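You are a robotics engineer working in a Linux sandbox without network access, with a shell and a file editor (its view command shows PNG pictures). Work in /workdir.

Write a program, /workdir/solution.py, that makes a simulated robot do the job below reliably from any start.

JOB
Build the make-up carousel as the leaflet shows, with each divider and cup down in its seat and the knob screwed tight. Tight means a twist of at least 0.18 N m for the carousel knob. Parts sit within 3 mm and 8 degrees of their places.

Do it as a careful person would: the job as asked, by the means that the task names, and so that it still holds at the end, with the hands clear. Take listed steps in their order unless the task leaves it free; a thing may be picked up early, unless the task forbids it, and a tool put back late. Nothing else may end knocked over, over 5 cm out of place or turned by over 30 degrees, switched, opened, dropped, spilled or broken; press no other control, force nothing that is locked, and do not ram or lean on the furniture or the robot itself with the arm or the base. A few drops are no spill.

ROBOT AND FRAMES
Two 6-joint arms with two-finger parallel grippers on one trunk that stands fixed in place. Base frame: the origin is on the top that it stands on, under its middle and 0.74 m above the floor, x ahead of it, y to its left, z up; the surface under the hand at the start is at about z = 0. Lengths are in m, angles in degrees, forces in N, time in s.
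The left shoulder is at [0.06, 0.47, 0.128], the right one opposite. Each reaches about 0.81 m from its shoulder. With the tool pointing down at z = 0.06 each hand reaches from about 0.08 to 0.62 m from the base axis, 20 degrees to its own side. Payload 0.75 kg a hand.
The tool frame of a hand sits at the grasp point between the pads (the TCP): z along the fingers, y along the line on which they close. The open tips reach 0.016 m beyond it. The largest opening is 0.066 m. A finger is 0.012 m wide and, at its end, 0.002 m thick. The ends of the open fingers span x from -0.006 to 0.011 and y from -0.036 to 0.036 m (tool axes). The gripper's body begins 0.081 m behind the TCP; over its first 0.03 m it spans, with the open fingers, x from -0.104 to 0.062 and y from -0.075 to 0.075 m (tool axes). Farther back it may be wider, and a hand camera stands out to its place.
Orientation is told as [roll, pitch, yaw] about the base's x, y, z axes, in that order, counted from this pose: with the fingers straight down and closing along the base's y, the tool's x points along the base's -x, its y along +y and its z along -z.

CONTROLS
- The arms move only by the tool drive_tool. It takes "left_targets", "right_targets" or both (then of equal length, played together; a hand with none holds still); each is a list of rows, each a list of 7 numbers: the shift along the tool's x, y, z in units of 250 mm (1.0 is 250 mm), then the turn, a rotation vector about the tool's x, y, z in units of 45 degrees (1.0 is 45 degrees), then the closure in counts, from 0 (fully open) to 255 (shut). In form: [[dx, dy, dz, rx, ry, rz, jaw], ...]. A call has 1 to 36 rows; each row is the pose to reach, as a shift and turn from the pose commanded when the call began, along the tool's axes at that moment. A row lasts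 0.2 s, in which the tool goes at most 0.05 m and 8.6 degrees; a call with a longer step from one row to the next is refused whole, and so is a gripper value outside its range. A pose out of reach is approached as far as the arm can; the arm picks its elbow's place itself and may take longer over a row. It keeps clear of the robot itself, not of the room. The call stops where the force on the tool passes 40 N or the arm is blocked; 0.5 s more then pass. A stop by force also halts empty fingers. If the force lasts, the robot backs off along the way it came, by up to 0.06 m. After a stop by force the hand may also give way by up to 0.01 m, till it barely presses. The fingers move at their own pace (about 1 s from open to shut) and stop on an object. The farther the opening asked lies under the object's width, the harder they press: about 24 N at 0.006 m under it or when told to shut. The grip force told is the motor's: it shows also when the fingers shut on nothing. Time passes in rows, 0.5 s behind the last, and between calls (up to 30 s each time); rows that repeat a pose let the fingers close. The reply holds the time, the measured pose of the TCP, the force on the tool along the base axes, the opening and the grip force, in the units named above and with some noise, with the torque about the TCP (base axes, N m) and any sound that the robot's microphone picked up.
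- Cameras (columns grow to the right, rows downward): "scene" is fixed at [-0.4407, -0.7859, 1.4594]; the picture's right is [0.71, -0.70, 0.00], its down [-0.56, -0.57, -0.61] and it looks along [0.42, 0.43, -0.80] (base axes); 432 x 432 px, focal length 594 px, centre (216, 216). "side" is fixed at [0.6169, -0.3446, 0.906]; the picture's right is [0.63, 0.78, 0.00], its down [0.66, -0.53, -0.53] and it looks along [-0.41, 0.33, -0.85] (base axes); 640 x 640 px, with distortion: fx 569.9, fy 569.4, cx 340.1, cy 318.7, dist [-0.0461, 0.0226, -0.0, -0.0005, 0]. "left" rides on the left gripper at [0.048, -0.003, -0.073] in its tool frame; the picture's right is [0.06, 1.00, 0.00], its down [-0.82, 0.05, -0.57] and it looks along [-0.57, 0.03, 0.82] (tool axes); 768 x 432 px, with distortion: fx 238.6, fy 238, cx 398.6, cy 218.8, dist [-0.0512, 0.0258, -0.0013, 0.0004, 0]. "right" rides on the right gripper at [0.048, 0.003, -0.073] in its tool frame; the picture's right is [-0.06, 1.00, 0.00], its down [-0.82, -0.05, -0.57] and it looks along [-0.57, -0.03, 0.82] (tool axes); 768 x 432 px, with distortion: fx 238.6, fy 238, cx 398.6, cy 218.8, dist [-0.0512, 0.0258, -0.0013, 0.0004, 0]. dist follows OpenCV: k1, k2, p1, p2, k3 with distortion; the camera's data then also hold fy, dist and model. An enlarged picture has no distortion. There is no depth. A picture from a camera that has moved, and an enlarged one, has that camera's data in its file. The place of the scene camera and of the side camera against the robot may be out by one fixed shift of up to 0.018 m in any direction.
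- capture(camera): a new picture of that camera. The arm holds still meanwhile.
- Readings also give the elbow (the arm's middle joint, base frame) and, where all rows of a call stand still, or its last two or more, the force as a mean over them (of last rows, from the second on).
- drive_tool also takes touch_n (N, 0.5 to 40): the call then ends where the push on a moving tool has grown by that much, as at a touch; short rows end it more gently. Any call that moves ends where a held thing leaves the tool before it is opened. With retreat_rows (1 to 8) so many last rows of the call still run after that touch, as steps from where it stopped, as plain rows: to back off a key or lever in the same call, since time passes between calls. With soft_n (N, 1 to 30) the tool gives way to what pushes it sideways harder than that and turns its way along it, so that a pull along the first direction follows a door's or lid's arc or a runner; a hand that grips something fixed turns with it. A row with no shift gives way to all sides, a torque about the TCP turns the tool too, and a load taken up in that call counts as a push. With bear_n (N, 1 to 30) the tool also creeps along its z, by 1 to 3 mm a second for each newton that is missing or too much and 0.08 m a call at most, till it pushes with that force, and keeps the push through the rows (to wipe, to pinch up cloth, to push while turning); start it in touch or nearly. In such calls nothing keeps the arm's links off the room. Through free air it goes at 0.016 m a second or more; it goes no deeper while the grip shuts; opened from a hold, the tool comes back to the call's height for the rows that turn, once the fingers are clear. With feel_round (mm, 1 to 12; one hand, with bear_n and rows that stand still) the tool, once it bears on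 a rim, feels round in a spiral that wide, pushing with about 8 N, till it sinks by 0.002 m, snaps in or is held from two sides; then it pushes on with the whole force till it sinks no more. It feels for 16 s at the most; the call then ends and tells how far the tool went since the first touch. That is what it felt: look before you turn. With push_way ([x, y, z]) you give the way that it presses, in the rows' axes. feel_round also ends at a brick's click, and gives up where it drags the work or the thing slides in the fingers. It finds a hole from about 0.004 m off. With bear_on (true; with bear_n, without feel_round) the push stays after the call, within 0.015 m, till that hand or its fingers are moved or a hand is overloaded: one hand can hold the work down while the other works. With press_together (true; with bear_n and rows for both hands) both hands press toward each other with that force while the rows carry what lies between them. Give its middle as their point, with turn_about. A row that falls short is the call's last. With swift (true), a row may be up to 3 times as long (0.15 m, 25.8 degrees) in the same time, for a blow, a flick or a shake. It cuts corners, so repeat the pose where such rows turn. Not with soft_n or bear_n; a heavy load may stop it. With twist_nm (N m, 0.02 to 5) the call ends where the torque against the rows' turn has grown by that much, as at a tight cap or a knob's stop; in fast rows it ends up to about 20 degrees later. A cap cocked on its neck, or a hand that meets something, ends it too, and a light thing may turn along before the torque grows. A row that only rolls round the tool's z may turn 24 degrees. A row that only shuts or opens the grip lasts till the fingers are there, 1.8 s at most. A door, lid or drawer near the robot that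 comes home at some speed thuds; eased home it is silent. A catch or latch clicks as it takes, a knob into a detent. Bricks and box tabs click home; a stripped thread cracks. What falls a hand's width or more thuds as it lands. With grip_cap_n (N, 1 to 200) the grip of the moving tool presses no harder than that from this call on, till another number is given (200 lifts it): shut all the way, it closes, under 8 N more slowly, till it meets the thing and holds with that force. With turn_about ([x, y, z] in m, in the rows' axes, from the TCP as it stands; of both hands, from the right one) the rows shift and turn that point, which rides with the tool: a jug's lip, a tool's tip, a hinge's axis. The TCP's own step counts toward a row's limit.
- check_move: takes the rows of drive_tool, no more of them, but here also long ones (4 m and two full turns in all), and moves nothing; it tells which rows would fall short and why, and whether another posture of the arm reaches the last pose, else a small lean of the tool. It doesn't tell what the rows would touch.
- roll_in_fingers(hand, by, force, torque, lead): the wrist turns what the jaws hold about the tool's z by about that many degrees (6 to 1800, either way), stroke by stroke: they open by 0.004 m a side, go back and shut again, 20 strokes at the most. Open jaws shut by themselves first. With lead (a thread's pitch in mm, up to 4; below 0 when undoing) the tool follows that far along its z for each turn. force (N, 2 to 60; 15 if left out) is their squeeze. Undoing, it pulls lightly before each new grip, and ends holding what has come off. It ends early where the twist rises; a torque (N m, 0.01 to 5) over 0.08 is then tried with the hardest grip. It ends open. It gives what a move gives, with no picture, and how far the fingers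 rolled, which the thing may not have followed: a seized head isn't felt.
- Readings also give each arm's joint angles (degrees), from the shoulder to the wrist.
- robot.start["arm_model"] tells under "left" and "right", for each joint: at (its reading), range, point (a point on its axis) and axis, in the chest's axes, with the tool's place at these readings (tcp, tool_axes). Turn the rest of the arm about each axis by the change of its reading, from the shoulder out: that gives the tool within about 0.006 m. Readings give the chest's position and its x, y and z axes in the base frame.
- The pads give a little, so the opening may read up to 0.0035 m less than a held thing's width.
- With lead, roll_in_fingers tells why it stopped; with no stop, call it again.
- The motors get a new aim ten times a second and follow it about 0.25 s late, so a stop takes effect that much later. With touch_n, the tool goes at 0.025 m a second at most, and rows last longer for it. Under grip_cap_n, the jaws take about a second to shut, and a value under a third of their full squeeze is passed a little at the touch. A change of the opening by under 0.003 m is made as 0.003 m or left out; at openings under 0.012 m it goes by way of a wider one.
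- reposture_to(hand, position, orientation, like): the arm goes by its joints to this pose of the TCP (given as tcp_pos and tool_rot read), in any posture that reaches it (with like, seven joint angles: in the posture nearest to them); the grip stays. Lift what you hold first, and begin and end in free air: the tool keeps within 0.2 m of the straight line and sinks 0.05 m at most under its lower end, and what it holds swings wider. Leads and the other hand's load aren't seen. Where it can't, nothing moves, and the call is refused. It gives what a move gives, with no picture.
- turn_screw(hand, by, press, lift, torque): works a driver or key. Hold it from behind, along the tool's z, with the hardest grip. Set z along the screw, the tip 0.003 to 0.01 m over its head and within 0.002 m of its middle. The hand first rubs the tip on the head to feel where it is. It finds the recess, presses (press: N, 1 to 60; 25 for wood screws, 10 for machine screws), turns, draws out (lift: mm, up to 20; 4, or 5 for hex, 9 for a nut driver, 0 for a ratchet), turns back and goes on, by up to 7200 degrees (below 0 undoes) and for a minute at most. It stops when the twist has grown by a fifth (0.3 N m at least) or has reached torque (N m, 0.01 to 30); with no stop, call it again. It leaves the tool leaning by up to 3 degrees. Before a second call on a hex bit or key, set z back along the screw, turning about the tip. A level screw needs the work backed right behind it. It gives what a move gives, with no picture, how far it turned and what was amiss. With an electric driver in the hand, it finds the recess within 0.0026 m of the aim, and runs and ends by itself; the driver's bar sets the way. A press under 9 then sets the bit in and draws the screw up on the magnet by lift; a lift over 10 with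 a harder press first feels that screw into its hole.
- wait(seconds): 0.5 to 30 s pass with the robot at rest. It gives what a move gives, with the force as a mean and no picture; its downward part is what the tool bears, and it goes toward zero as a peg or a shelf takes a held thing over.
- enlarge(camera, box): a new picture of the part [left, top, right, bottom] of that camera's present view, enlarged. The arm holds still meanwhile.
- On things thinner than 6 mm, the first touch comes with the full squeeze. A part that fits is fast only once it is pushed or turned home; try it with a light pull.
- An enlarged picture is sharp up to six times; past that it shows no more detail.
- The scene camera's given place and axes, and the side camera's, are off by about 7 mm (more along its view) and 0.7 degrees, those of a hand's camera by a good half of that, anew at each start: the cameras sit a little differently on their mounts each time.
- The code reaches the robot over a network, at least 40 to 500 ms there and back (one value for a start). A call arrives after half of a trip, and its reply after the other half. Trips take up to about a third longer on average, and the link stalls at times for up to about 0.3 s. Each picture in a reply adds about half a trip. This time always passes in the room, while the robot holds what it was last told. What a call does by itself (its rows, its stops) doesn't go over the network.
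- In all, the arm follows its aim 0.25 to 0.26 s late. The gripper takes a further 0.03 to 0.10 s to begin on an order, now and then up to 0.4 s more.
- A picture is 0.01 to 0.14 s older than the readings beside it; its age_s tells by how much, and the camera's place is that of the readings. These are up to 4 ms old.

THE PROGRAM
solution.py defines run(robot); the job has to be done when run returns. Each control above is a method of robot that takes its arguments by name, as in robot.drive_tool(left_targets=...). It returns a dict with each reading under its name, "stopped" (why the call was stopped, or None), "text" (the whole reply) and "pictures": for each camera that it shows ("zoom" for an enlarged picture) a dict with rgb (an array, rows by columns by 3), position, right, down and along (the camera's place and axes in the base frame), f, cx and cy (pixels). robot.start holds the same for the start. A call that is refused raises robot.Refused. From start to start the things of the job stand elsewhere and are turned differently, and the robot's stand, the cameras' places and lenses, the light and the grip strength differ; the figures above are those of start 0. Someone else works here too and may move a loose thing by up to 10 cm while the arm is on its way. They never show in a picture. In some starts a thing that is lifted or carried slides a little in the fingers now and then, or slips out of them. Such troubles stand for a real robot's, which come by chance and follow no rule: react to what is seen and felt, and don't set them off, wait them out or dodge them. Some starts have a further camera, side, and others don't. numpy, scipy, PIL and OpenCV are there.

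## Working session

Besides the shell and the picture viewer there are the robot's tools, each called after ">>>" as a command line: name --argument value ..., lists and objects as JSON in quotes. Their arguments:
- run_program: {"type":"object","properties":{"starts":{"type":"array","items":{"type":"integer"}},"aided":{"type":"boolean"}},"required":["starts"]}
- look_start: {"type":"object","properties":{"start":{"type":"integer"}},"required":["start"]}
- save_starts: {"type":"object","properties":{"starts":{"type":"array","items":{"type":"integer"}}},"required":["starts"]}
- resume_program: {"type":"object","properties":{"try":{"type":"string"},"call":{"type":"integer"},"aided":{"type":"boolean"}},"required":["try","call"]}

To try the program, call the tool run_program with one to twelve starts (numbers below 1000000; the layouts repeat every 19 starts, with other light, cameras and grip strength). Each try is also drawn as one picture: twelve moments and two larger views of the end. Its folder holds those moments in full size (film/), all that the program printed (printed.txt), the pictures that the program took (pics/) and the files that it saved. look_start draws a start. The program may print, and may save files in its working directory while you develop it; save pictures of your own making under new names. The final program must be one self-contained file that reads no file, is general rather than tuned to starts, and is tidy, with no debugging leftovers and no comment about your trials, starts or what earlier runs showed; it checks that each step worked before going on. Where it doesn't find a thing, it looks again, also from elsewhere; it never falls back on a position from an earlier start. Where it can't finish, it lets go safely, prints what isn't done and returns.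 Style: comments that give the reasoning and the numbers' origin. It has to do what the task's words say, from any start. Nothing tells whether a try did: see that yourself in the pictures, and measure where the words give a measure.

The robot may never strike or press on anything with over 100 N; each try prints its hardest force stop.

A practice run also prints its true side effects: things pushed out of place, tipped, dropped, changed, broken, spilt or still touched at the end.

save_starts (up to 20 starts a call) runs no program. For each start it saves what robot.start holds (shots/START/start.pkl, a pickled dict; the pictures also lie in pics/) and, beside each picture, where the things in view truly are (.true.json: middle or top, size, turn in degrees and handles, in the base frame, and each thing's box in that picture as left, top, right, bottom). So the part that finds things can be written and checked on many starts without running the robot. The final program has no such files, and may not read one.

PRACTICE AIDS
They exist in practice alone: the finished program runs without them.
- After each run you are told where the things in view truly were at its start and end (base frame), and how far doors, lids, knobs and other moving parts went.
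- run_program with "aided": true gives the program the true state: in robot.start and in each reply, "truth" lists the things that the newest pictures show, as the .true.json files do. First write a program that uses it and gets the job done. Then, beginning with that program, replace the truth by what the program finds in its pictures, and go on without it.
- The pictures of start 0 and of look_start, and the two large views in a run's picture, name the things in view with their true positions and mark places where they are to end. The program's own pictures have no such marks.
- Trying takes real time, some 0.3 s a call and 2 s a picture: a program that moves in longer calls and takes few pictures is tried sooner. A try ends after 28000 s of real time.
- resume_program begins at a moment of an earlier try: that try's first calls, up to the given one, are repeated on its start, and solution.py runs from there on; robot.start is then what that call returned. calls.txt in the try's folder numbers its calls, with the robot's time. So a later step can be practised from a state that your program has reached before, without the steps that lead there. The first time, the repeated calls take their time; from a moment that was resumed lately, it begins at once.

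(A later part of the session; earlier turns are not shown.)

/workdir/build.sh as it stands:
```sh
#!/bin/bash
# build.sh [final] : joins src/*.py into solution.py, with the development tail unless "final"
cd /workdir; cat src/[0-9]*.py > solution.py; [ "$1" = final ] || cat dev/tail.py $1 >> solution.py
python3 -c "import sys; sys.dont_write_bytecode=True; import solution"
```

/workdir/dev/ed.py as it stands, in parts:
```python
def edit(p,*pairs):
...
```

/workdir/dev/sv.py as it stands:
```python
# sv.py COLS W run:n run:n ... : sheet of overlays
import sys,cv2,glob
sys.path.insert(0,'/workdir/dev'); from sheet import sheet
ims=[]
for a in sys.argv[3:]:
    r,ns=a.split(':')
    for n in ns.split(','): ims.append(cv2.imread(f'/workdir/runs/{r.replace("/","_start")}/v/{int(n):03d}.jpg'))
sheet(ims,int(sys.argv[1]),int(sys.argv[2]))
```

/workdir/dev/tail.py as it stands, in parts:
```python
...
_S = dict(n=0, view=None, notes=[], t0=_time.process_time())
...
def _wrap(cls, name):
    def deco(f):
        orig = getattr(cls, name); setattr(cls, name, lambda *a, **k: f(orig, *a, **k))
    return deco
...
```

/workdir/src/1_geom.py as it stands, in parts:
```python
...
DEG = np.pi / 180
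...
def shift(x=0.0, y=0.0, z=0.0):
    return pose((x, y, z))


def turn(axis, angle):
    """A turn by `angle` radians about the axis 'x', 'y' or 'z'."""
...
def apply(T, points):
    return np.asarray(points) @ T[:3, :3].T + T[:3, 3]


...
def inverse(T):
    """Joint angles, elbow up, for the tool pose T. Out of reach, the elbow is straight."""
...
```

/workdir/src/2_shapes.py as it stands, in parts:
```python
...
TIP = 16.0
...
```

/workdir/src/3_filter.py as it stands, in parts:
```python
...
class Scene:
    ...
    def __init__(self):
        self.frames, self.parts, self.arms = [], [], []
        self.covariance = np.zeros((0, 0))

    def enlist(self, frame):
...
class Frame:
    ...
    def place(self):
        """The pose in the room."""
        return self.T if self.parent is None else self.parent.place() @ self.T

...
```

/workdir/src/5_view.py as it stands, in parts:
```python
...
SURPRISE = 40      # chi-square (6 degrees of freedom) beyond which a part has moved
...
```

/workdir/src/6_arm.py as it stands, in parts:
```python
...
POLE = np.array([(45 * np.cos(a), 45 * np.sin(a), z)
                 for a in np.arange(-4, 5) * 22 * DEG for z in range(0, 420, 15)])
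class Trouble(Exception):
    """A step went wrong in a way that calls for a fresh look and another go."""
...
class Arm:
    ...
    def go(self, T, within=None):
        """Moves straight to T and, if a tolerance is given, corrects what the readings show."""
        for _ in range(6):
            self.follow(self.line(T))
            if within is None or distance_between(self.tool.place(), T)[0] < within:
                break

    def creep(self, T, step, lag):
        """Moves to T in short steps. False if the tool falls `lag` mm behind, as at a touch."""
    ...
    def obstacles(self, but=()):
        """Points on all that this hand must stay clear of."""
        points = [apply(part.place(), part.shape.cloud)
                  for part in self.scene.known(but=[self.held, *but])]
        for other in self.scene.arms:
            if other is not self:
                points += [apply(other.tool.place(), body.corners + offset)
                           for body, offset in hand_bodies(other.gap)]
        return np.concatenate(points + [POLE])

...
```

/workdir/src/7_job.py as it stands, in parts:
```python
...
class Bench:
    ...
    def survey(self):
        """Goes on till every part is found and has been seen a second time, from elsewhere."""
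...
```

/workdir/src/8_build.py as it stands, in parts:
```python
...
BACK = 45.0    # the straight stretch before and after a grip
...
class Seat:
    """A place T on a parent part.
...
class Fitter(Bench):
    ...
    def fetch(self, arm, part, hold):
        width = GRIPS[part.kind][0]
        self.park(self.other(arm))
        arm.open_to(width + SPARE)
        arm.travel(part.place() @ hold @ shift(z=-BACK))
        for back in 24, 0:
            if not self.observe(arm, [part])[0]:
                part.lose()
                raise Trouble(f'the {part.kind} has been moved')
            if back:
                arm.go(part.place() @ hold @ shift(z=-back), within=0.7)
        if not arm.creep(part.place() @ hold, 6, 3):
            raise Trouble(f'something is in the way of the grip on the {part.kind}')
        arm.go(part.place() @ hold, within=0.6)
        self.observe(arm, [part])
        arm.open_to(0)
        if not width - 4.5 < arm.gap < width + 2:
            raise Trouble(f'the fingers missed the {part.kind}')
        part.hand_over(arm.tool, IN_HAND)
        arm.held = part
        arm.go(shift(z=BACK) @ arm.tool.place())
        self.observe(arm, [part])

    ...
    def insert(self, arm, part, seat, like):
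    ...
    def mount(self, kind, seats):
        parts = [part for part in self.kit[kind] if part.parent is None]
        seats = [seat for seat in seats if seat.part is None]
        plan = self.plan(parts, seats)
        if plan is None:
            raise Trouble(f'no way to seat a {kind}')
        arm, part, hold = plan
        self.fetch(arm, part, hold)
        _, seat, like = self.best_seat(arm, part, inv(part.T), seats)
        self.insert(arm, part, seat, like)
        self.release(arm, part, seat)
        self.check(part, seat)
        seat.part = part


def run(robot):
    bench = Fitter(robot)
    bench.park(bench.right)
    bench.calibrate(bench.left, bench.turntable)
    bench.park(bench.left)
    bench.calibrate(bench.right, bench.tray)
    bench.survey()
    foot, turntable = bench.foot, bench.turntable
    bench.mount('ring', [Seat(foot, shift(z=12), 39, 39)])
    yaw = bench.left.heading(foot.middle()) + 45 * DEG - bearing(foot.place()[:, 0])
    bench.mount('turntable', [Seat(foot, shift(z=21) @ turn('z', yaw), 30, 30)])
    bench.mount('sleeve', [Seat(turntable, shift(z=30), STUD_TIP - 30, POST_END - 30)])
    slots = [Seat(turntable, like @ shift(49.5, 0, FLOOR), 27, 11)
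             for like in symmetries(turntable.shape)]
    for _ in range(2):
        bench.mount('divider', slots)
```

>>> run_program --starts '[0,24,23]'

```text
start 0: the program ran to its end; ended at 493 s after 200 calls; force stops 0; side effects: mc ring is still touched; picture: runs/013_start0/film.png
truly, at the start (base frame, m): carousel foot middle [0.33, 0.024, 0.026], turned -95.0 degrees; glide ring middle [0.259, 0.141, 0.011], turned -18.0 degrees; turntable tray middle [0.391, 0.27, 0.079], turned -87.0 degrees; carousel divider middle [0.231, 0.373, 0.035], turned 3.0 degrees; carousel divider middle [0.233, 0.324, 0.035], turned 3.0 degrees; carousel divider middle [0.235, 0.274, 0.035], turned 3.0 degrees; carousel divider middle [0.238, 0.224, 0.035], turned 3.0 degrees; carousel sleeve middle [0.275, -0.087, 0.023], turned -70.0 degrees; cup tray middle [0.408, -0.257, 0.016], turned -90.0 degrees; brush cup middle [0.181, -0.156, 0.027], turned 139.0 degrees; brush cup middle [0.258, -0.153, 0.029], turned -70.0 degrees; brush cup middle [0.221, -0.249, 0.029], turned 169.0 degrees; brush cup middle [0.225, -0.377, 0.023], turned 96.0 degrees; carousel sleeve middle [0.422, -0.15, 0.023], turned 131.0 degrees; ring dish middle [0.471, -0.064, 0.013], turned -179.0 degrees; carousel knob middle [0.482, 0.049, 0.016], turned 162.0 degrees
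truly, at the end (base frame, m): carousel foot middle [0.333, 0.02, 0.026], turned -95.0 degrees; glide ring middle [0.334, 0.019, 0.062], turned -10.0 degrees; turntable tray middle [0.391, 0.27, 0.079], turned -87.0 degrees; carousel divider middle [0.231, 0.373, 0.035], turned 3.0 degrees; carousel divider middle [0.233, 0.324, 0.035], turned 3.0 degrees; carousel divider middle [0.235, 0.274, 0.035], turned 3.0 degrees; carousel divider middle [0.238, 0.224, 0.035], turned 3.0 degrees; carousel sleeve middle [0.275, -0.087, 0.023], turned -70.0 degrees; cup tray middle [0.408, -0.257, 0.016], turned -90.0 degrees; brush cup middle [0.181, -0.156, 0.027], turned 139.0 degrees; brush cup middle [0.258, -0.153, 0.029], turned -70.0 degrees; brush cup middle [0.221, -0.249, 0.029], turned 169.0 degrees; brush cup middle [0.225, -0.377, 0.023], turned 96.0 degrees; carousel sleeve middle [0.422, -0.15, 0.023], turned 131.0 degrees; ring dish middle [0.471, -0.064, 0.013], turned -179.0 degrees; carousel knob middle [0.482, 0.049, 0.016], turned 162.0 degrees

start 24: the program ran to its end; ended at 367 s after 103 calls; force stops 0; side effects: mc left is still touched; picture: runs/013_start24/film.png
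truly, at the start (base frame, m): carousel foot middle [0.322, 0.08, 0.026], turned -90.0 degrees; glide ring middle [0.217, 0.195, 0.011], turned 85.0 degrees; turntable tray middle [0.392, 0.309, 0.079], turned -92.0 degrees; carousel divider middle [0.242, 0.425, 0.035], turned -2.0 degrees; carousel divider middle [0.24, 0.375, 0.035], turned -2.0 degrees; carousel divider middle [0.238, 0.326, 0.035], turned -2.0 degrees; carousel divider middle [0.236, 0.276, 0.035], turned -2.0 degrees; carousel sleeve middle [0.29, 0.001, 0.017], turned 80.0 degrees; cup tray middle [0.408, -0.207, 0.016], turned -90.0 degrees; brush cup middle [0.319, -0.08, 0.029], turned -19.0 degrees; brush cup middle [0.235, -0.133, 0.029], turned -79.0 degrees; brush cup middle [0.23, -0.189, 0.029], turned -90.0 degrees; brush cup middle [0.082, -0.29, 0.023], turned -127.0 degrees; carousel sleeve middle [0.289, -0.157, 0.023], turned -76.0 degrees; ring dish middle [0.423, -0.051, 0.014], turned -48.0 degrees; carousel knob middle [0.454, 0.082, 0.016], turned 98.0 degrees
truly, at the end (base frame, m): carousel foot middle [0.322, 0.08, 0.026], turned -90.0 degrees; glide ring middle [0.217, 0.195, 0.01], turned 85.0 degrees; turntable tray middle [0.392, 0.309, 0.079], turned -92.0 degrees; carousel divider middle [0.242, 0.425, 0.035], turned -2.0 degrees; carousel divider middle [0.24, 0.375, 0.035], turned -2.0 degrees; carousel divider middle [0.238, 0.325, 0.035], turned -2.0 degrees; carousel divider middle [0.236, 0.275, 0.035], turned -2.0 degrees; carousel sleeve middle [0.29, 0.001, 0.017], turned 80.0 degrees; cup tray middle [0.408, -0.207, 0.016], turned -90.0 degrees; brush cup middle [0.319, -0.08, 0.029], turned -19.0 degrees; brush cup middle [0.235, -0.133, 0.029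], turned -79.0 degrees; brush cup middle [0.23, -0.189, 0.029], turned -90.0 degrees; brush cup middle [0.082, -0.29, 0.023], turned -127.0 degrees; carousel sleeve middle [0.289, -0.157, 0.023], turned -76.0 degrees; ring dish middle [0.423, -0.051, 0.014], turned -48.0 degrees; carousel knob middle [0.454, 0.082, 0.016], turned 98.0 degrees

start 23: the program ran to its end; ended at 400 s after 211 calls; force stops 0; side effects: mc ring is still touched; picture: runs/013_start23/film.png
truly, at the start (base frame, m): carousel foot middle [0.343, 0.031, 0.026], turned 177.0 degrees; glide ring middle [0.217, 0.123, 0.01], turned -87.0 degrees; turntable tray middle [0.358, 0.246, 0.079], turned 178.0 degrees; carousel divider middle [0.19, 0.371, 0.035], turned 0.0 degrees; carousel divider middle [0.19, 0.321, 0.035], turned 0.0 degrees; carousel divider middle [0.191, 0.271, 0.035], turned 0.0 degrees; carousel divider middle [0.191, 0.221, 0.035], turned 0.0 degrees; carousel sleeve middle [0.253, -0.103, 0.023], turned -89.0 degrees; cup tray middle [0.362, -0.253, 0.016], turned -89.0 degrees; brush cup middle [0.181, -0.102, 0.029], turned -89.0 degrees; brush cup middle [0.182, -0.17, 0.029], turned -89.0 degrees; brush cup middle [0.216, -0.25, 0.029], turned 152.0 degrees; brush cup middle [0.199, -0.321, 0.029], turned 78.0 degrees; carousel sleeve middle [0.23, -0.198, 0.023], turned -121.0 degrees; ring dish middle [0.406, -0.097, 0.014], turned 12.0 degrees; carousel knob middle [0.328, -0.111, 0.022], turned 91.0 degrees
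truly, at the end (base frame, m): carousel foot middle [0.344, 0.031, 0.026], turned 177.0 degrees; glide ring middle [0.345, 0.031, 0.062], turned -45.0 degrees; turntable tray middle [0.358, 0.246, 0.079], turned 178.0 degrees; carousel divider middle [0.19, 0.371, 0.035], turned 0.0 degrees; carousel divider middle [0.19, 0.321, 0.035], turned 0.0 degrees; carousel divider middle [0.191, 0.271, 0.035], turned 0.0 degrees; carousel divider middle [0.191, 0.221, 0.035], turned 0.0 degrees; carousel sleeve middle [0.253, -0.103, 0.023], turned -89.0 degrees; cup tray middle [0.362, -0.253, 0.016], turned -89.0 degrees; brush cup middle [0.181, -0.102, 0.029], turned -89.0 degrees; brush cup middle [0.182, -0.17, 0.029], turned -89.0 degrees; brush cup middle [0.216, -0.25, 0.029], turned 152.0 degrees; brush cup middle [0.199, -0.321, 0.029], turned 78.0 degrees; carousel sleeve middle [0.23, -0.198, 0.023], turned -121.0 degrees; ring dish middle [0.406, -0.097, 0.014], turned 12.0 degrees; carousel knob middle [0.328, -0.111, 0.022], turned 91.0 degrees
```

```bash
cd /workdir; python3 dev/chk.py 013; sed -n '/== mount/,$p' runs/013_start23/dev.log | cut -c1-170 | head -75; echo; sed -n '/== mount/,$p' runs/013_start24/dev.log | cut -c1-170 | grep -v PART | head -24
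```

```text
0 views 60 lost 1 cpu 34 off [-5.   5.8 -0.3] ['ring@[327.  26.] err [  73. -120.   50.] lean 0/0'] TB
23 views 57 lost 0 cpu 31 off [ 3.8 -5.8 -0.7] ['foot@[351.  22.] err [ 4. -3. -1.] lean 0/0', 'turntable@[369. 238.] err [ 7. -2.  1.] lean 0/0', 'cup tray@[ 362. -262.] err [-4. -3.  1.] lean 0/0', 'cup@[ 197. -326.] err [-5.  1.  0.] lean 0/0', 'divider@[202. 266.] err [ 7.  1. -0.] lean 0/0', 'divider@[201. 216.] err [7. 1. 0.] lean 0/0', 'divider@[203. 316.] err [ 9.  1. -0.] lean 0/0', 'divider@[201. 216.] err [ 6.  0. -1.] lean 0/0', 'ring@[353.  22.] err [132. -95.  53.] lean 0/15'] TB
24 views 36 lost 0 cpu 46 off [-7.2 -2.8 -0.8] [] TB
== mount ring call 69
== fetch ring left [226. 117.   9.] tilt 20 q [-63.  25. 103.  -2.  51.  29.]
   jaw 70 left 54.0 -> 54.1 grip 0.0
   move 72 left n=39 at [227.8 120.4  71.2] err [ 2.85 -1.45  1.59] F [-1.7, 3.9, 0.7] gap 54.1 
-- view 28 left f=1036 call 73 cpu 25
   match ring 0.80 n=167 d [-0.22  0.51  0.46  0.05  0.1   0.01] sd [0.7  0.78 0.81 0.46 0.48 0.56]
   move 74 left n=2 at [226.  121.   48.7] err [ 0.72  0.96 -0.18] F [1.1, -0.5, 3.6] gap 54.1 
   move 75 left n=1 at [226.2 119.9  48.7] err [ 0.93 -0.13 -0.21] F [-2.7, 4.5, -0.6] gap 54.1 
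   move 76 left n=1 at [226.5 120.2  49.1] err [1.22 0.11 0.18] F [3.2, -8.1, -1.0] gap 54.1 
   move 77 left n=1 at [225.  119.7  49.3] err [-0.26 -0.4   0.42] F [1.9, -5.8, -1.3] gap 54.1 
-- view 29 left f=971 call 78 cpu 25
   match ring 0.80 n=166 d [ 0.18  0.2   0.12 -0.02  0.08 -0.01] sd [0.45 0.58 0.63 0.4  0.41 0.56]
   move 79 left n=1 at [225.4 118.6  44.6] err [-0.49 -0.55  0.4 ] F [-0.3, -0.4, 2.6] gap 54.1 
   move 80 left n=1 at [226.6 117.8  41. ] err [ 0.8  -1.06  1.52] F [0.4, -0.1, 3.0] gap 54.1 
   move 81 left n=1 at [226.7 118.4  35.6] err [ 0.91 -0.16  0.97] F [0.1, -1.6, 3.1] gap 54.1 
   move 82 left n=1 at [226.5 118.5  30.9] err [0.81 0.24 1.06] F [0.0, -0.4, 2.3] gap 54.1 
   move 83 left n=1 at [226.6 118.8  25.5] err [1.   0.83 0.4 ] F [0.8, -1.1, 3.2] gap 54.1 
   move 84 left n=1 at [226.5 118.7  25. ] err [ 0.9   0.74 -0.01] F [-2.9, 4.7, 0.0] gap 54.1 
   move 85 left n=1 at [226.9 117.6  25.6] err [ 1.28 -0.36  0.51] F [-2.1, 5.9, 0.1] gap 54.1 
   move 86 left n=1 at [225.6 118.6  24.7] err [-0.07  0.57 -0.34] F [0.5, -1.3, 3.2] gap 54.1 
   move 87 left n=1 at [225.2 118.8  24.2] err [-0.44  0.79 -0.89] F [-1.9, 4.3, -1.3] gap 54.1 
   move 88 left n=1 at [228.1 118.8  24.7] err [ 2.44  0.78 -0.34] F [-0.1, 0.5, -4.6] gap 54.1 
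   move 89 left n=1 at [226.  117.6  26.2] err [ 0.33 -0.37  1.1 ] F [1.7, -4.6, -3.3] gap 54.1 
-- view 30 left f=890 call 90 cpu 26
   match ring 0.79 n=166 d [-0.37  0.05  0.18  0.02  0.07  0.  ] sd [0.45 0.54 0.56 0.37 0.38 0.56]
   jaw 91 left 0.0 -> 41.0 grip 29.2
   move 92 left n=3 at [227.  117.8  72.3] err [ 1.5  -0.35  1.04] F [0.1, -0.6, -5.7] gap 41.0 
-- view 31 left f=843 call 93 cpu 26
   match ring 0.82 n=154 d [-0.15  0.61  0.32 -0.04 -0.1  -0.  ] sd [1.11 1.11 1.03 2.02 2.03 0.51]
== insert ring in hand [ 0.32 -0.07  0.96  0.01  0.05  0.09]
   move 94 left n=13 at [346.3  25.3  85.1] err [-1.18 -1.9   0.18] F [0.5, -1.3, 4.1] gap 41.0 miss [-1.96 -1.19 53.19 -0.12  0.12 -0.05]
   move 95 right n=16 at [ 277.4 -103.7  268.4] err [-1.83  0.96 -0.55] F [-3.2, -4.2, -2.4] gap 65.9 
-- view 32 left f=407 call 96 cpu 26
   match foot 0.76 n=87 d [ 0.51  0.47  0.05 -0.01 -0.05  0.01] sd [0.72 0.76 0.7  0.35 0.34 0.57]
   match ring 0.87 n=154 d [ 0.02  0.11  0.07 -0.02 -0.03 -0.  ] sd [0.47 0.61 0.59 0.64 0.64 0.51]
-- view 33 right f=765 call 97 cpu 26
   match foot 0.78 n=159 d [ 0.17 -0.06 -0.6   0.06  0.05 -0.  ] sd [0.8  0.8  0.68 0.34 0.34 0.54]
   match ring 0.86 n=127 d [-0.19 -0.06 -0.44  0.04  0.07 -0.  ] sd [0.53 0.61 0.66 0.48 0.48 0.89]
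   CHECK [[True, True], [True, True]] miss [-1.84 -0.95 51.3   0.06  0.12 -0.05]
   move 98 left n=1 at [346.5  26.3  75.2] err [-1.14 -1.05 -0.73] F [1.4, -1.3, 3.1] gap 41.0 miss [-1.53 -0.38 43.27  0.06  0.12  0.03]
   move 99 left n=1 at [348.2  27.2  74.1] err [ 0.55 -0.12 -1.83] F [2.8, -4.1, -2.0] gap 41.0 miss [ 0.37 -0.34 42.16  0.07  0.2   0.11]
   move 100 left n=1 at [347.6  29.8  72.7] err [-0.01  2.43 -3.14] F [2.8, -5.7, -2.2] gap 41.0 miss [ 1.13  2.4  40.8   0.66 -0.13 -0.2 ]
   move 101 left n=1 at [346.6  25.9  75.8] err [-1.02 -1.51 -0.12] F [-1.1, 0.2, -4.3] gap 41.0 miss [-1.71 -0.89 43.89 -0.03  0.42  0.34]
   move 102 left n=1 at [348.5  27.1  75.3] err [ 0.84 -0.29 -0.58] F [3.8, -5.9, -2.4] gap 41.0 miss [ 0.73 -0.66 43.42 -0.06 -0.36 -0.12]
   move 103 left n=1 at [346.7  27.   74.2] err [-0.97 -0.41 -1.74] F [4.5, -7.3, -2.4] gap 41.0 miss [-1.14  0.1  42.26  0.07  0.19 -0.19]
-- view 34 left f=408 call 104 cpu 26
   match foot 0.77 n=72 d [-0.12 -0.1  -0.29 -0.01  0.06 -0.  ] sd [0.48 0.49 0.48 0.33 0.33 0.56]
   match ring 0.87 n=154 d [ 0.05  0.19  0.2  -0.03 -0.02 -0.  ] sd [0.46 0.49 0.49 0.58 0.59 0.51]
-- view 35 right f=814 call 105 cpu 26
   match foot 0.78 n=152 d [ 0.04  0.33 -0.11  0.03  0.02  0.  ] sd [0.47 0.51 0.53 0.32 0.32 0.54]
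   match ring 0.81 n=125 d [-0.18  0.67 -0.01  0.01  0.14  0.03] sd [0.48 0.48 0.53 0.46 0.46 0.89]
   CHECK [[True, True], [True, True]] miss [-0.37  0.03 42.43  0.05  0.11 -0.17]
   move 106 left n=1 at [348.1  28.   73.7] err [0.17 0.79 0.55] F [3.3, -7.3, 0.3] gap 41.0 miss [ 0.57  0.61 42.06 -0.05 -0.24 -0.23]
   move 107 left n=1 at [348.2  27.4  72.7] err [ 0.27  0.19 -0.5 ] F [-4.6, 6.8, -0.2] gap 41.0 miss [ 0.34  0.1  40.98  0.15 -0.04  0.01]
   move 108 left n=1 at [348.4  27.2  72. ] err [ 0.49  0.   -1.19] F [5.3, -8.1, -0.6] gap 41.0 miss [ 0.41 -0.2  40.31  0.05  0.18  0.44]
   move 109 left n=1 at [347.9  27.5  71.8] err [ 0.    0.31 -1.39] F [5.8, -8.7, -2.7] gap 41.0 miss [ 0.13  0.3  40.11  0.06  0.05 -0.02]
   move 110 left n=1 at [347.9  27.7  72.3] err [-0.08  0.42 -0.89] F [0.6, -0.2, -5.8] gap 41.0 miss [ 0.07  0.44 40.6   0.06  0.15  0.05]
   move 111 left n=1 at [347.8  27.6  72.7] err [-0.09  0.32 -0.49] F [0.1, -1.0, -4.2] gap 41.0 miss [ 0.02  0.35 41.01  0.06  0.15  0.05]
-- view 36 left f=409 call 112 cpu 27
   match foot 0.76 n=72 d [-0.08  0.03 -0.11 -0.02  0.05  0.  ] sd [0.47 0.47 0.44 0.33 0.32 0.56]
   match ring 0.86 n=154 d [ 0.09 -0.02  0.09  0.01 -0.01 -0.  ] sd [0.46 0.48 0.48 0.58 0.58 0.51]
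-- view 37 right f=821 call 113 cpu 27
   match foot 0.77 n=152 d [ 0.18  0.03 -0.17  0.04  0.02  0.  ] sd [0.45 0.48 0.5  0.32 0.32 0.54]
   match ring 0.78 n=125 d [ 0.04 -0.18 -0.04  0.07  0.08 -0.01] sd [0.47 0.46 0.51 0.45 0.46 0.89]
   CHECK [[True, True], [True, True]] miss [ 0.75 -0.22 40.73  0.1   0.09 -0.01]
   move 114 left n=1 at [348.3  27.9  71.9] err [ 0.57  0.59 -1.18] F [6.0, -8.5, -1.2] gap 41.0 miss [ 0.9   0.21 40.33 -0.14 -0.37 -0.  ]
   move 115 left n=1 at [347.3  26.8  73.3] err [-0.43 -0.47  0.2 ] F [-1.2, 1.0, -3.4] gap 41.0 miss [-0.59 -0.27 41.72 -0.12  0.01  0.08]
   move 116 left n=1 at [347.7  26.4  74.6] err [-0.02 -0.87  1.48] F [-3.5, 3.5, -2.4] gap 41.0 miss [-0.44 -0.77 42.98 -0.02  0.09  0.05]
   move 117 left n=1 at [348.7  26.8  74.7] err [ 0.99 -0.47  1.53] F [3.2, -4.6, 1.9] gap 41.0 miss [ 0.69 -0.95 43.05 -0.22 -0.1  -0.08]
   move 118 left n=1 at [348.4  26.7  74.5] err [ 0.69 -0.57  1.43] F [-1.5, 1.8, 0.8] gap 41.0 miss [ 0.36 -0.9  42.95 -0.22  0.    0.08]
   move 119 left n=1 at [348.2  27.   74.1] err [ 0.5  -0.27  1.01] F [0.4, -0.9, 2.8] gap 41.0 miss [ 0.33 -0.51 42.52 -0.12  0.    0.08]
   move 120 left n=1 at [348.   27.5  72.1] err [-0.1   0.46 -0.67] F [0.8, -1.0, 2.8] gap 41.0 miss [ 0.4   0.05 40.48 -0.02 -0.    0.08]
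   move 121 left n=1 at [347.7  27.6  69.6] err [-0.4   0.53 -1.77] F [-0.9, 0.8, 2.5] gap 41.0 miss [ 0.09  0.38 38.01  0.19  0.08  0.06]
   move 122 left n=1 at [347.6  27.4  69.3] err [-0.44  0.29 -0.71] F [2.8, -5.8, 1.1] gap 41.0 miss [-0.1   0.26 37.71  0.19  0.08  0.06]
   move 123 left n=1 at [347.9  27.1  69.3] err [-0.07 -0.04  0.59] F [3.1, -3.6, 1.2] gap 41.0 miss [ 0.03 -0.21 37.66 -0.01  0.09  0.06]

== mount ring call 87
== fetch ring left [212. 193.  10.] tilt 10 q [-63.  13. 121.   7.  38.   2.]
   move 88 right n=27 at [ 298.9 -340.2  260.9] err [-1.06 -1.76  0.9 ] F [4.5, 3.2, 4.3] gap 65.9 
   jaw 89 left 54.0 -> 54.0 grip 0.0
   move 90 left n=20 at [209.4 202.4  68.4] err [ 2.92  1.23 -1.41] F [-0.2, 0.4, 2.9] gap 54.0 
-- view 35 left f=958 call 91 cpu 46
   match ring 0.87 n=166 d [ 0.29 -0.14  0.37 -0.48  0.23 -0.01] sd [0.59 0.61 0.8  0.55 0.57 0.41]
   move 92 left n=2 at [210.1 199.1  48.8] err [ 1.7   0.58 -0.55] F [0.0, -1.1, 3.3] gap 54.0 
   move 93 left n=1 at [210.5 197.8  49.9] err [ 2.09 -0.7   0.56] F [-1.0, 2.1, -0.8] gap 54.0 
   move 94 left n=1 at [209.6 198.2  51.4] err [ 1.19 -0.31  2.09] F [3.5, -5.4, -1.8] gap 54.0 
   move 95 left n=1 at [207.9 199.3  48.3] err [-0.48  0.81 -1.02] F [-0.2, 2.1, 0.3] gap 54.0 
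   move 96 left n=1 at [209.6 196.6  50.4] err [ 1.18 -1.93  1.06] F [-3.1, 3.2, -0.3] gap 54.0 
   move 97 left n=1 at [209.6 197.3  51.1] err [ 1.21 -1.14  1.72] F [2.6, -5.4, -2.9] gap 54.0 
-- view 36 left f=884 call 98 cpu 46
   match ring 0.86 n=166 d [ 0.05  0.14 -0.09 -0.23  0.16  0.  ] sd [0.47 0.5  0.65 0.43 0.44 0.41]
   move 99 left n=1 at [209.7 198.1  45.9] err [ 0.54  1.31 -0.06] F [0.6, -0.8, 2.5] gap 54.0 
   move 100 left n=1 at [210.  196.7  40.2] err [ 0.49  0.38 -0.7 ] F [1.2, -0.2, 3.9] gap 54.0 
   move 101 left n=1 at [209.8 196.7  35.2] err [-0.11  0.8  -0.6 ] F [-0.4, -2.0, 2.5] gap 54.0 
   move 102 left n=1 at [210.4 196.   33.3] err [0.22 0.53 2.58] F [-1.8, 1.4, 13.7] gap 54.0 
   move 103 left n=1 at [211.5 194.6  33.3] err [ 0.94 -0.46  7.67] F [-6.5, 8.0, 26.4] gap 54.0 
!! TROUBLE something is in the way of the grip on the ring
Traceback (most recent call last):
  File "solution.py", line 1553, in run
    try: _run(_Rec(robot))
```

```bash
cd /workdir && grep -E "move 1(2[3-9]|3[0-9]) |move 20[0-9]" runs/013_start23/dev.log | sed 's/left n=1 //; s/gap 41.0//' | cut -c1-150 | head -24; grep -E "^(left|right) off" -A1 runs/013_start23/dev.log | cut -c1-260; python3 dev/sv.py 2 768 013/23:36,37,38 013/24:36
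```

```text
   move 123 at [347.9  27.1  69.3] err [-0.07 -0.04  0.59] F [3.1, -3.6, 1.2]  miss [ 0.03 -0.21 37.66 -0.01  0.09  0.06]
   move 124 at [347.9  27.2  67.7] err [0.01 0.02 0.32] F [-0.5, -1.1, 4.8]  miss [ 0.09 -0.09 36.03  0.09  0.08  0.06]
   move 125 at [347.6  27.3  65.9] err [-0.21  0.08 -0.05] F [-0.1, -0.7, 2.9]  miss [-0.13  0.16 34.29  0.19  0.08  0.06]
   move 126 at [347.5  27.3  64.4] err [-0.23  0.05 -0.18] F [0.6, -1.5, 2.2]  miss [-0.2   0.17 32.81  0.09  0.08  0.06]
   move 129 at [347.6  27.1  55.3] err [-0.48 -0.23 -1.16] F [-0.2, 0.3, 3.6]  miss [-0.25 -0.08 23.58  0.52  0.12  0.06]
   move 130 at [347.4  27.5  48.4] err [-0.6   0.15 -0.78] F [0.4, -1.4, 3.2]  miss [-0.26  0.33 16.72  0.31  0.03  0.09]
   move 131 at [347.3  27.5  41.9] err [-0.52  0.13 -0.05] F [0.7, -1.0, 3.8]  miss [-0.3   0.37 10.18  0.32  0.02 -0.01]
   move 132 at [347.4  27.3  35.9] err [-0.35 -0.18  1.22] F [-0.1, -0.4, 6.4]  miss [-0.4   0.04  4.21  0.12  0.02 -0.01]
   move 133 at [347.3  27.2  35.8] err [-0.07 -0.14  1.34] F [-0.8, 2.2, 8.0]  miss [-0.45 -0.05  4.11  0.12  0.02 -0.01]
   move 134 at [347.5  27.1  35.5] err [-0.04 -0.27  2.51] F [-1.6, 1.6, 7.2]  miss [-0.4  -0.21  3.84  0.02  0.02 -0.01]
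   move 135 at [347.9  26.6  34.8] err [ 0.37 -0.81  3.17] F [-1.1, 1.5, 8.9]  miss [-0.18 -0.92  3.07 -0.09 -0.07 -0.08]
   move 136 at [347.9  26.6  34.7] err [ 0.3  -0.84  4.51] F [-2.1, 3.1, 10.4]  miss [-0.17 -0.92  2.97 -0.09 -0.07 -0.08]
   move 137 at [347.9  26.4  34.7] err [ 0.23 -1.08  5.96] F [-3.6, 4.6, 12.8]  miss [-0.27 -1.09  2.97 -0.09 -0.07 -0.08]
   move 200 at [349.   25.9  55.2] err [-0.37 -0.32  0.67] F [-0.2, -0.1, 2.2]  miss [-0.51  0.28 24.68  0.33  0.14 -0.12]
   move 201 at [348.9  25.7  48.9] err [-0.51 -0.46  1.32] F [1.4, -0.2, 3.3]  miss [-0.67  0.19 18.3   0.53  0.04 -0.09]
   move 202 at [349.   25.5  40.6] err [-0.39 -0.63  0.05] F [0.2, -0.1, 2.8]  miss [-0.67 -0.21 10.04  0.23  0.15  0.08]
   move 203 at [349.1  26.1  35.1] err [-0.34  0.09  1.57] F [0.6, -1.2, 2.7]  miss [-0.33  0.25  4.57  0.04  0.25  0.25]
   move 204 at [349.1  25.9  34.9] err [-0.06 -0.19  1.06] F [0.8, -1.7, 6.2]  miss [-0.43  0.08  4.37  0.04  0.26  0.25]
   move 205 at [349.1  25.8  34.9] err [-0.13 -0.27  2.35] F [-0.9, -0.6, 8.7]  miss [-0.47 -0.04  4.4  -0.06  0.16  0.08]
   move 206 at [349.1  25.8  34.9] err [-0.19 -0.26  3.61] F [-1.8, 1.4, 9.9]  miss [-0.47 -0.04  4.4  -0.06  0.16  0.08]
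   move 207 at [349.2  25.7  34.9] err [-0.15 -0.35  4.87] F [-1.4, 0.8, 11.4]  miss [-0.42 -0.18  4.4  -0.06  0.16  0.08]
   move 208 at [349.4  25.4  34.6] err [ 0.01 -0.61  5.77] F [-3.0, 2.4, 13.1] gap 40.8 miss [-0.37 -0.59  4.05 -0.26  0.15 -0.01]
left off [-1.    0.54 -0.73 -0.01 -3.29 -2.57] mount [ 3.21 -2.44  2.36 -0.05  0.17  0.01] sd [0.48 0.42 0.38] base [ 0.04 -2.93 -0.29  0.02 -0.23 -0.01] lead [ 0.19  0.37  0.3  -0.11 -0.07  0.24 -0.17 -1.36 -0.37 -0.62 -0.18 -0.16]
right off [ 0.16 -0.04  0.16 -4.74  0.97 -0.72] mount [-0.77  0.41  7.62 -0.06 -0.17 -0.13] sd [0.5  0.51 0.45] base [-0.65  0.27 -0.13 -0.47 -0.15  0.  ] lead [ 0.15  0.5   0.3   0.3   0.15  0.15 -0.15 -0.8  -0.7  -0.1  -0.3  -0.15]
PART foot [351.23  22.3   24.75] lean 0.1 yaw -3
```

View /workdir/pics/o.png

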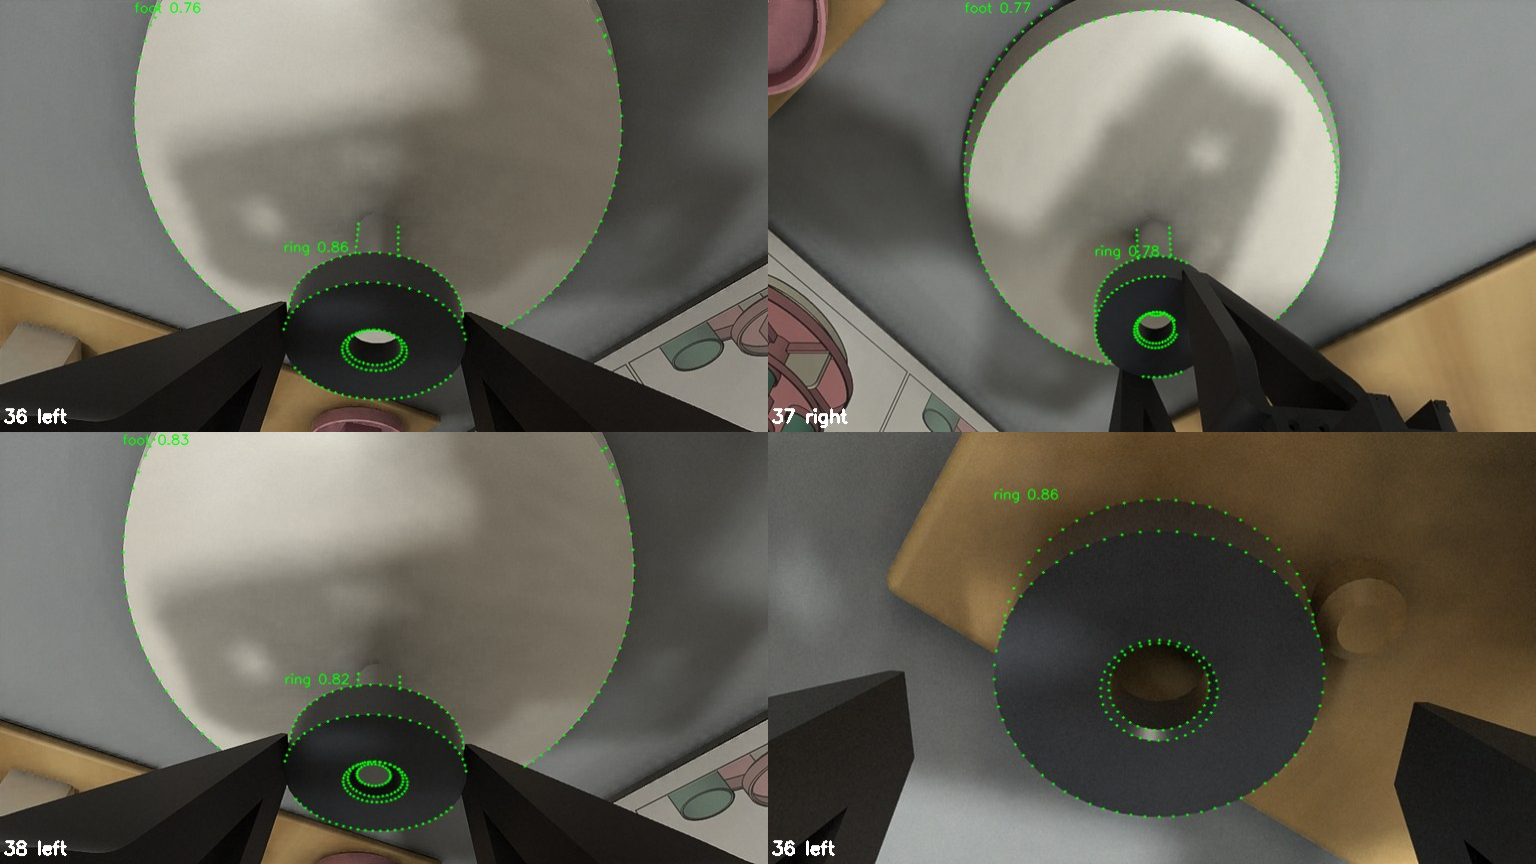

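```bash
cd /workdir && python3 - <<'E'
import sys; sys.path.insert(0,'dev'); from ed import edit
edit('src/8_build.py',
("Seat(foot, shift(z=12), 39, 39)","Seat(foot, shift(z=16), 35, 35)"),
("shift(z=21) @ turn('z', yaw), 30, 30)","shift(z=25) @ turn('z', yaw), 26, 26)"),
('''        if not arm.creep(part.place() @ hold, 6, 3):
''','''        if not arm.creep(part.place() @ hold, 3, 2.5):
            self.scene.snags += [apply(arm.tool.place(), (x, side * (arm.gap / 2 + y), TIP))
                                 for x in (-8, 0, 8) for y in (-2, 6) for side in (1, -1)]
            arm.go(arm.tool.place() @ shift(z=-BACK))
'''),
('''        plan = self.plan(parts, seats)
        if plan is None:
            raise Trouble(f'no way to seat a {kind}')
        arm, part, hold = plan
        self.fetch(arm, part, hold)
''','''        for _ in range(4):
            self.survey()
            plan = self.plan(parts, seats)
            if plan is None:
                raise Trouble(f'no way to seat a {kind}')
            arm, part, hold = plan
            try:
                self.fetch(arm, part, hold)
                break
            except Trouble:
                pass
        self.scene.snags = []
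'''))
edit('src/3_filter.py',("        self.covariance = np.zeros((0, 0))\n","        self.snags = []  # points at which a finger has met something unseen\n        self.covariance = np.zeros((0, 0))\n"))
edit('src/6_arm.py',("np.concatenate(points + [POLE])","np.vstack(points + self.scene.snags + [POLE])"))
E
cat >> dev/tail.py <<'E'
@_wrap(Arm, 'drive')
def _(o, self, aims, **k):
    q0 = self.q; qa = [inverse(inv(self.shoulder) @ T) for T in [self.command] + aims]; r = o(self, aims, **k)
    with open('arm.txt', 'a') as f:
        print(repr((_S['calls'], self.side, self.reply['time'], self.held and self.held.kind, (q0 / DEG).round(3).tolist(), (np.array(qa) / DEG).round(3).tolist(), (self.q / DEG).round(3).tolist(), self.reply[self.side + '_force'], self.reply[self.side + '_moment'])), file=f)
    return r
E
./build.sh
```

```text
(no output)
```

>>> run_program --starts '[24,23]'

```text
start 24: the program ran to its end; ended at 579 s after 258 calls; force stops 0; side effects: none; picture: runs/014_start24/film.png
truly, at the start (base frame, m): carousel foot middle [0.322, 0.08, 0.026], turned -90.0 degrees; glide ring middle [0.217, 0.195, 0.011], turned 85.0 degrees; turntable tray middle [0.392, 0.309, 0.079], turned -92.0 degrees; carousel divider middle [0.242, 0.425, 0.035], turned -2.0 degrees; carousel divider middle [0.24, 0.375, 0.035], turned -2.0 degrees; carousel divider middle [0.238, 0.326, 0.035], turned -2.0 degrees; carousel divider middle [0.236, 0.276, 0.035], turned -2.0 degrees; carousel sleeve middle [0.29, 0.001, 0.017], turned 80.0 degrees; cup tray middle [0.408, -0.207, 0.016], turned -90.0 degrees; brush cup middle [0.319, -0.08, 0.029], turned -19.0 degrees; brush cup middle [0.235, -0.133, 0.029], turned -79.0 degrees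; brush cup middle [0.23, -0.189, 0.029], turned -90.0 degrees; brush cup middle [0.082, -0.29, 0.023], turned -127.0 degrees; carousel sleeve middle [0.289, -0.157, 0.023], turned -76.0 degrees; ring dish middle [0.423, -0.051, 0.014], turned -48.0 degrees; carousel knob middle [0.454, 0.082, 0.016], turned 98.0 degrees
truly, at the end (base frame, m): carousel foot middle [0.322, 0.08, 0.026], turned -90.0 degrees; glide ring middle [0.322, 0.079, 0.021], turned 107.0 degrees; turntable tray middle [0.321, 0.08, 0.098], turned 168.0 degrees; carousel divider middle [0.242, 0.425, 0.035], turned -2.0 degrees; carousel divider middle [0.24, 0.375, 0.035], turned -2.0 degrees; carousel divider middle [0.238, 0.325, 0.035], turned -2.0 degrees; carousel divider middle [0.236, 0.275, 0.035], turned -2.0 degrees; carousel sleeve middle [0.289, -0.001, 0.011], turned -109.0 degrees; cup tray middle [0.408, -0.207, 0.016], turned -90.0 degrees; brush cup middle [0.319, -0.08, 0.029], turned -19.0 degrees; brush cup middle [0.235, -0.133, 0.029], turned -79.0 degrees; brush cup middle [0.23, -0.189, 0.029], turned -90.0 degrees; brush cup middle [0.082, -0.29, 0.023], turned -127.0 degrees; carousel sleeve middle [0.289, -0.157, 0.023], turned -76.0 degrees; ring dish middle [0.423, -0.051, 0.014], turned -48.0 degrees; carousel knob middle [0.454, 0.082, 0.016], turned 98.0 degrees

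start 23: the program ran to its end; ended at 708 s after 456 calls; force stops 0; side effects: none; picture: runs/014_start23/film.png
truly, at the start (base frame, m): carousel foot middle [0.343, 0.031, 0.026], turned 177.0 degrees; glide ring middle [0.217, 0.123, 0.01], turned -87.0 degrees; turntable tray middle [0.358, 0.246, 0.079], turned 178.0 degrees; carousel divider middle [0.19, 0.371, 0.035], turned 0.0 degrees; carousel divider middle [0.19, 0.321, 0.035], turned 0.0 degrees; carousel divider middle [0.191, 0.271, 0.035], turned 0.0 degrees; carousel divider middle [0.191, 0.221, 0.035], turned 0.0 degrees; carousel sleeve middle [0.253, -0.103, 0.023], turned -89.0 degrees; cup tray middle [0.362, -0.253, 0.016], turned -89.0 degrees; brush cup middle [0.181, -0.102, 0.029], turned -89.0 degrees; brush cup middle [0.182, -0.17, 0.029], turned -89.0 degrees; brush cup middle [0.216, -0.25, 0.029], turned 152.0 degrees; brush cup middle [0.199, -0.321, 0.029], turned 78.0 degrees; carousel sleeve middle [0.23, -0.198, 0.023], turned -121.0 degrees; ring dish middle [0.406, -0.097, 0.014], turned 12.0 degrees; carousel knob middle [0.328, -0.111, 0.022], turned 91.0 degrees
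truly, at the end (base frame, m): carousel foot middle [0.343, 0.031, 0.026], turned 177.0 degrees; glide ring middle [0.344, 0.03, 0.021], turned -54.0 degrees; turntable tray middle [0.343, 0.03, 0.098], turned 168.0 degrees; carousel divider middle [0.191, 0.373, 0.035], turned 0.0 degrees; carousel divider middle [0.296, 0.04, 0.057], turned -12.0 degrees; carousel divider middle [0.191, 0.273, 0.035], turned 0.0 degrees; carousel divider middle [0.354, 0.077, 0.057], turned -102.0 degrees; carousel sleeve middle [0.344, 0.03, 0.072], turned -12.0 degrees; cup tray middle [0.362, -0.253, 0.016], turned -89.0 degrees; brush cup middle [0.181, -0.102, 0.029], turned -89.0 degrees; brush cup middle [0.182, -0.17, 0.029], turned -89.0 degrees; brush cup middle [0.217, -0.25, 0.029], turned 152.0 degrees; brush cup middle [0.199, -0.321, 0.029], turned 78.0 degrees; carousel sleeve middle [0.231, -0.198, 0.023], turned -121.0 degrees; ring dish middle [0.406, -0.097, 0.014], turned 12.0 degrees; carousel knob middle [0.328, -0.111, 0.022], turned 91.0 degrees
```

```bash
cd /workdir; cat > dev/sum.sh <<'E'
#!/bin/bash
# sum.sh RUN/START : condensed log
f=/workdir/runs/${1/\//_start}/dev.log
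grep -E "^==|TROUBLE|LOSE|SURPRISE|STOPPED|NOTE|Error|^cpu|${2:-xxxx}" $f | cut -c1-${3:-140}
E
chmod +x dev/sum.sh; dev/sum.sh 014/24; echo; dev/sum.sh 014/23 "CHECK|jaw.* 0.0 ->" | sed 's/True/T/g; s/False/F/g; s/  */ /g' | tail -42
```

```text
   LOSE sleeve [ 510. -120.   21.]
   LOSE sleeve [ 519. -124.    9.]
   LOSE sleeve [301. -17.  29.]
   LOSE sleeve [283.  -6.  18.]
   LOSE sleeve [282.  -3.  14.]
   LOSE sleeve [361.  -6.  10.]
== mount ring call 108
== fetch ring left [211. 194.  10.] tilt 20 q [-55.  11. 126. -17.  30.  59.]
== insert ring in hand [-0.75  0.13  0.58  0.21 -0.29  0.29]
== mount turntable call 186
== fetch turntable left [387. 307.  79.] tilt 20 q [-34.   6. 107.  19.  51. -32.]
== insert turntable in hand [-0.39  0.23 -0.16 -0.2   0.01  0.27]
== mount sleeve call 258
!! TROUBLE no way to seat a sleeve
cpu 65

 CHECK [[T, T], [T, T]] miss [ 0.25 -0.59 -0.06 -0.14 0.01 -0.33]
== mount turntable call 141
== fetch turntable left [372. 237. 79.] tilt 20 q [-43. 9. 103. 16. 57. -46.]
 jaw 169 left 0.0 -> 11.4 grip 28.8
== insert turntable in hand [-0.37 -0.19 0.38 0.09 -0.21 -0.31]
 CHECK [[None, T], [F, T]] miss [-2.59 -0.4 37.07 0.6 0.18 -0.86]
 CHECK [[None, T], [F, T]] miss [-0.27 0.68 29.34 0.25 0.13 -0.13]
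 CHECK [[None, T], [F, T]] miss [-0.59 1.18 23.48 0.69 0.48 -0.04]
 CHECK [[None, T], [None, T]] miss [-0.13 0.23 17.73 0.18 0.02 -0.24]
 CHECK [[None, T], [None, T]] miss [ 0.34 -0.62 0.44 0.21 0.17 -0.05]
 CHECK [[None, T], [None, T]] miss [ 0.26 -0.43 0.38 -0.02 -0.02 -0.05]
== mount sleeve call 218
== fetch sleeve left [ 259. -111. 23.] tilt 30 q [-66. 49. 63. -17. 45. 34.]
 jaw 246 left 0.0 -> 21.0 grip 29.1
== insert sleeve in hand [ 0.55 -0.32 0.18 0.02 -0.18 0.07]
 CHECK [[T, T], [T, T]] miss [ 1.32 1.19 132.74 -0.01 0.32 -0.11]
 CHECK [[T, T], [T, T]] miss [ -0.43 0. 119.99 0.12 -0.1 -0.26]
 CHECK [[T, T], [T, T]] miss [ 0.36 -0.26 105.08 0.18 -0.02 0. ]
 CHECK [[T, T], [T, T]] miss [-0.27 0.41 94.11 0.18 -0.34 -0.3 ]
 CHECK [[T, T], [T, T]] miss [-0.48 -0.39 0.03 -0.36 0.06 -0.07]
 CHECK [[T, T], [T, T]] miss [-0.32 -0.36 0.12 -0.22 -0.12 0.16]
== mount divider call 305
== fetch divider left [206. 315. 34.] tilt 20 q [-63. -16. 141. 24. 52. -76.]
 jaw 332 left 0.0 -> 2.9 grip 29.4
== insert divider in hand [ 1.68 -0.31 -1.12 0.27 -1.03 -0.16]
 CHECK [[T, T], [T, T]] miss [-0.67 -0.28 38.37 0.51 1.18 -0.58]
 CHECK [[T, T], [T, T]] miss [-1.18 3.69 30.52 0.84 0.35 0.44]
 CHECK [[T, T], [T, T]] miss [-0.25 1.42 14.54 0.01 0.04 0.21]
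 CHECK [[T, T], [T, T]] miss [-0.11 -0.32 3.78 0.17 0.06 0. ]
 CHECK [[T, T], [T, T]] miss [ 0.7 -0.54 0.15 0.04 -0.08 -0.17]
 CHECK [[T, T], [T, T]] miss [ 0.85 -0.06 0.27 0.11 0.53 0.33]
== mount divider call 381
== fetch divider left [204. 213. 32.] tilt 20 q [-73. 4. 124. 25. 52. -87.]
 jaw 405 left 0.0 -> 2.9 grip 28.9
== insert divider in hand [ 1.36 -0.35 -1.93 0.38 -0.91 -0.43]
 CHECK [[T, T], [T, T]] miss [-0.92 -0.62 41.25 -0.35 0.08 -0.93]
 CHECK [[T, T], [T, T]] miss [ 1.31 -1.37 32.05 0. -0.17 -0.26]
 CHECK [[T, T], [T, T]] miss [ 0.2 -0.66 12.57 0.19 -0.17 0.01]
 CHECK [[T, T], [T, None]] miss [ 0.14 0.23 3.72 0.18 -0.08 0.42]
 CHECK [[T, T], [T, None]] miss [ 0.09 -0.18 -0.48 0.27 -0.01 0.09]
 CHECK [[T, T], [T, T]] miss [-0.38 -0.25 -0.58 0.05 -0.05 -0.16]
cpu 47
```

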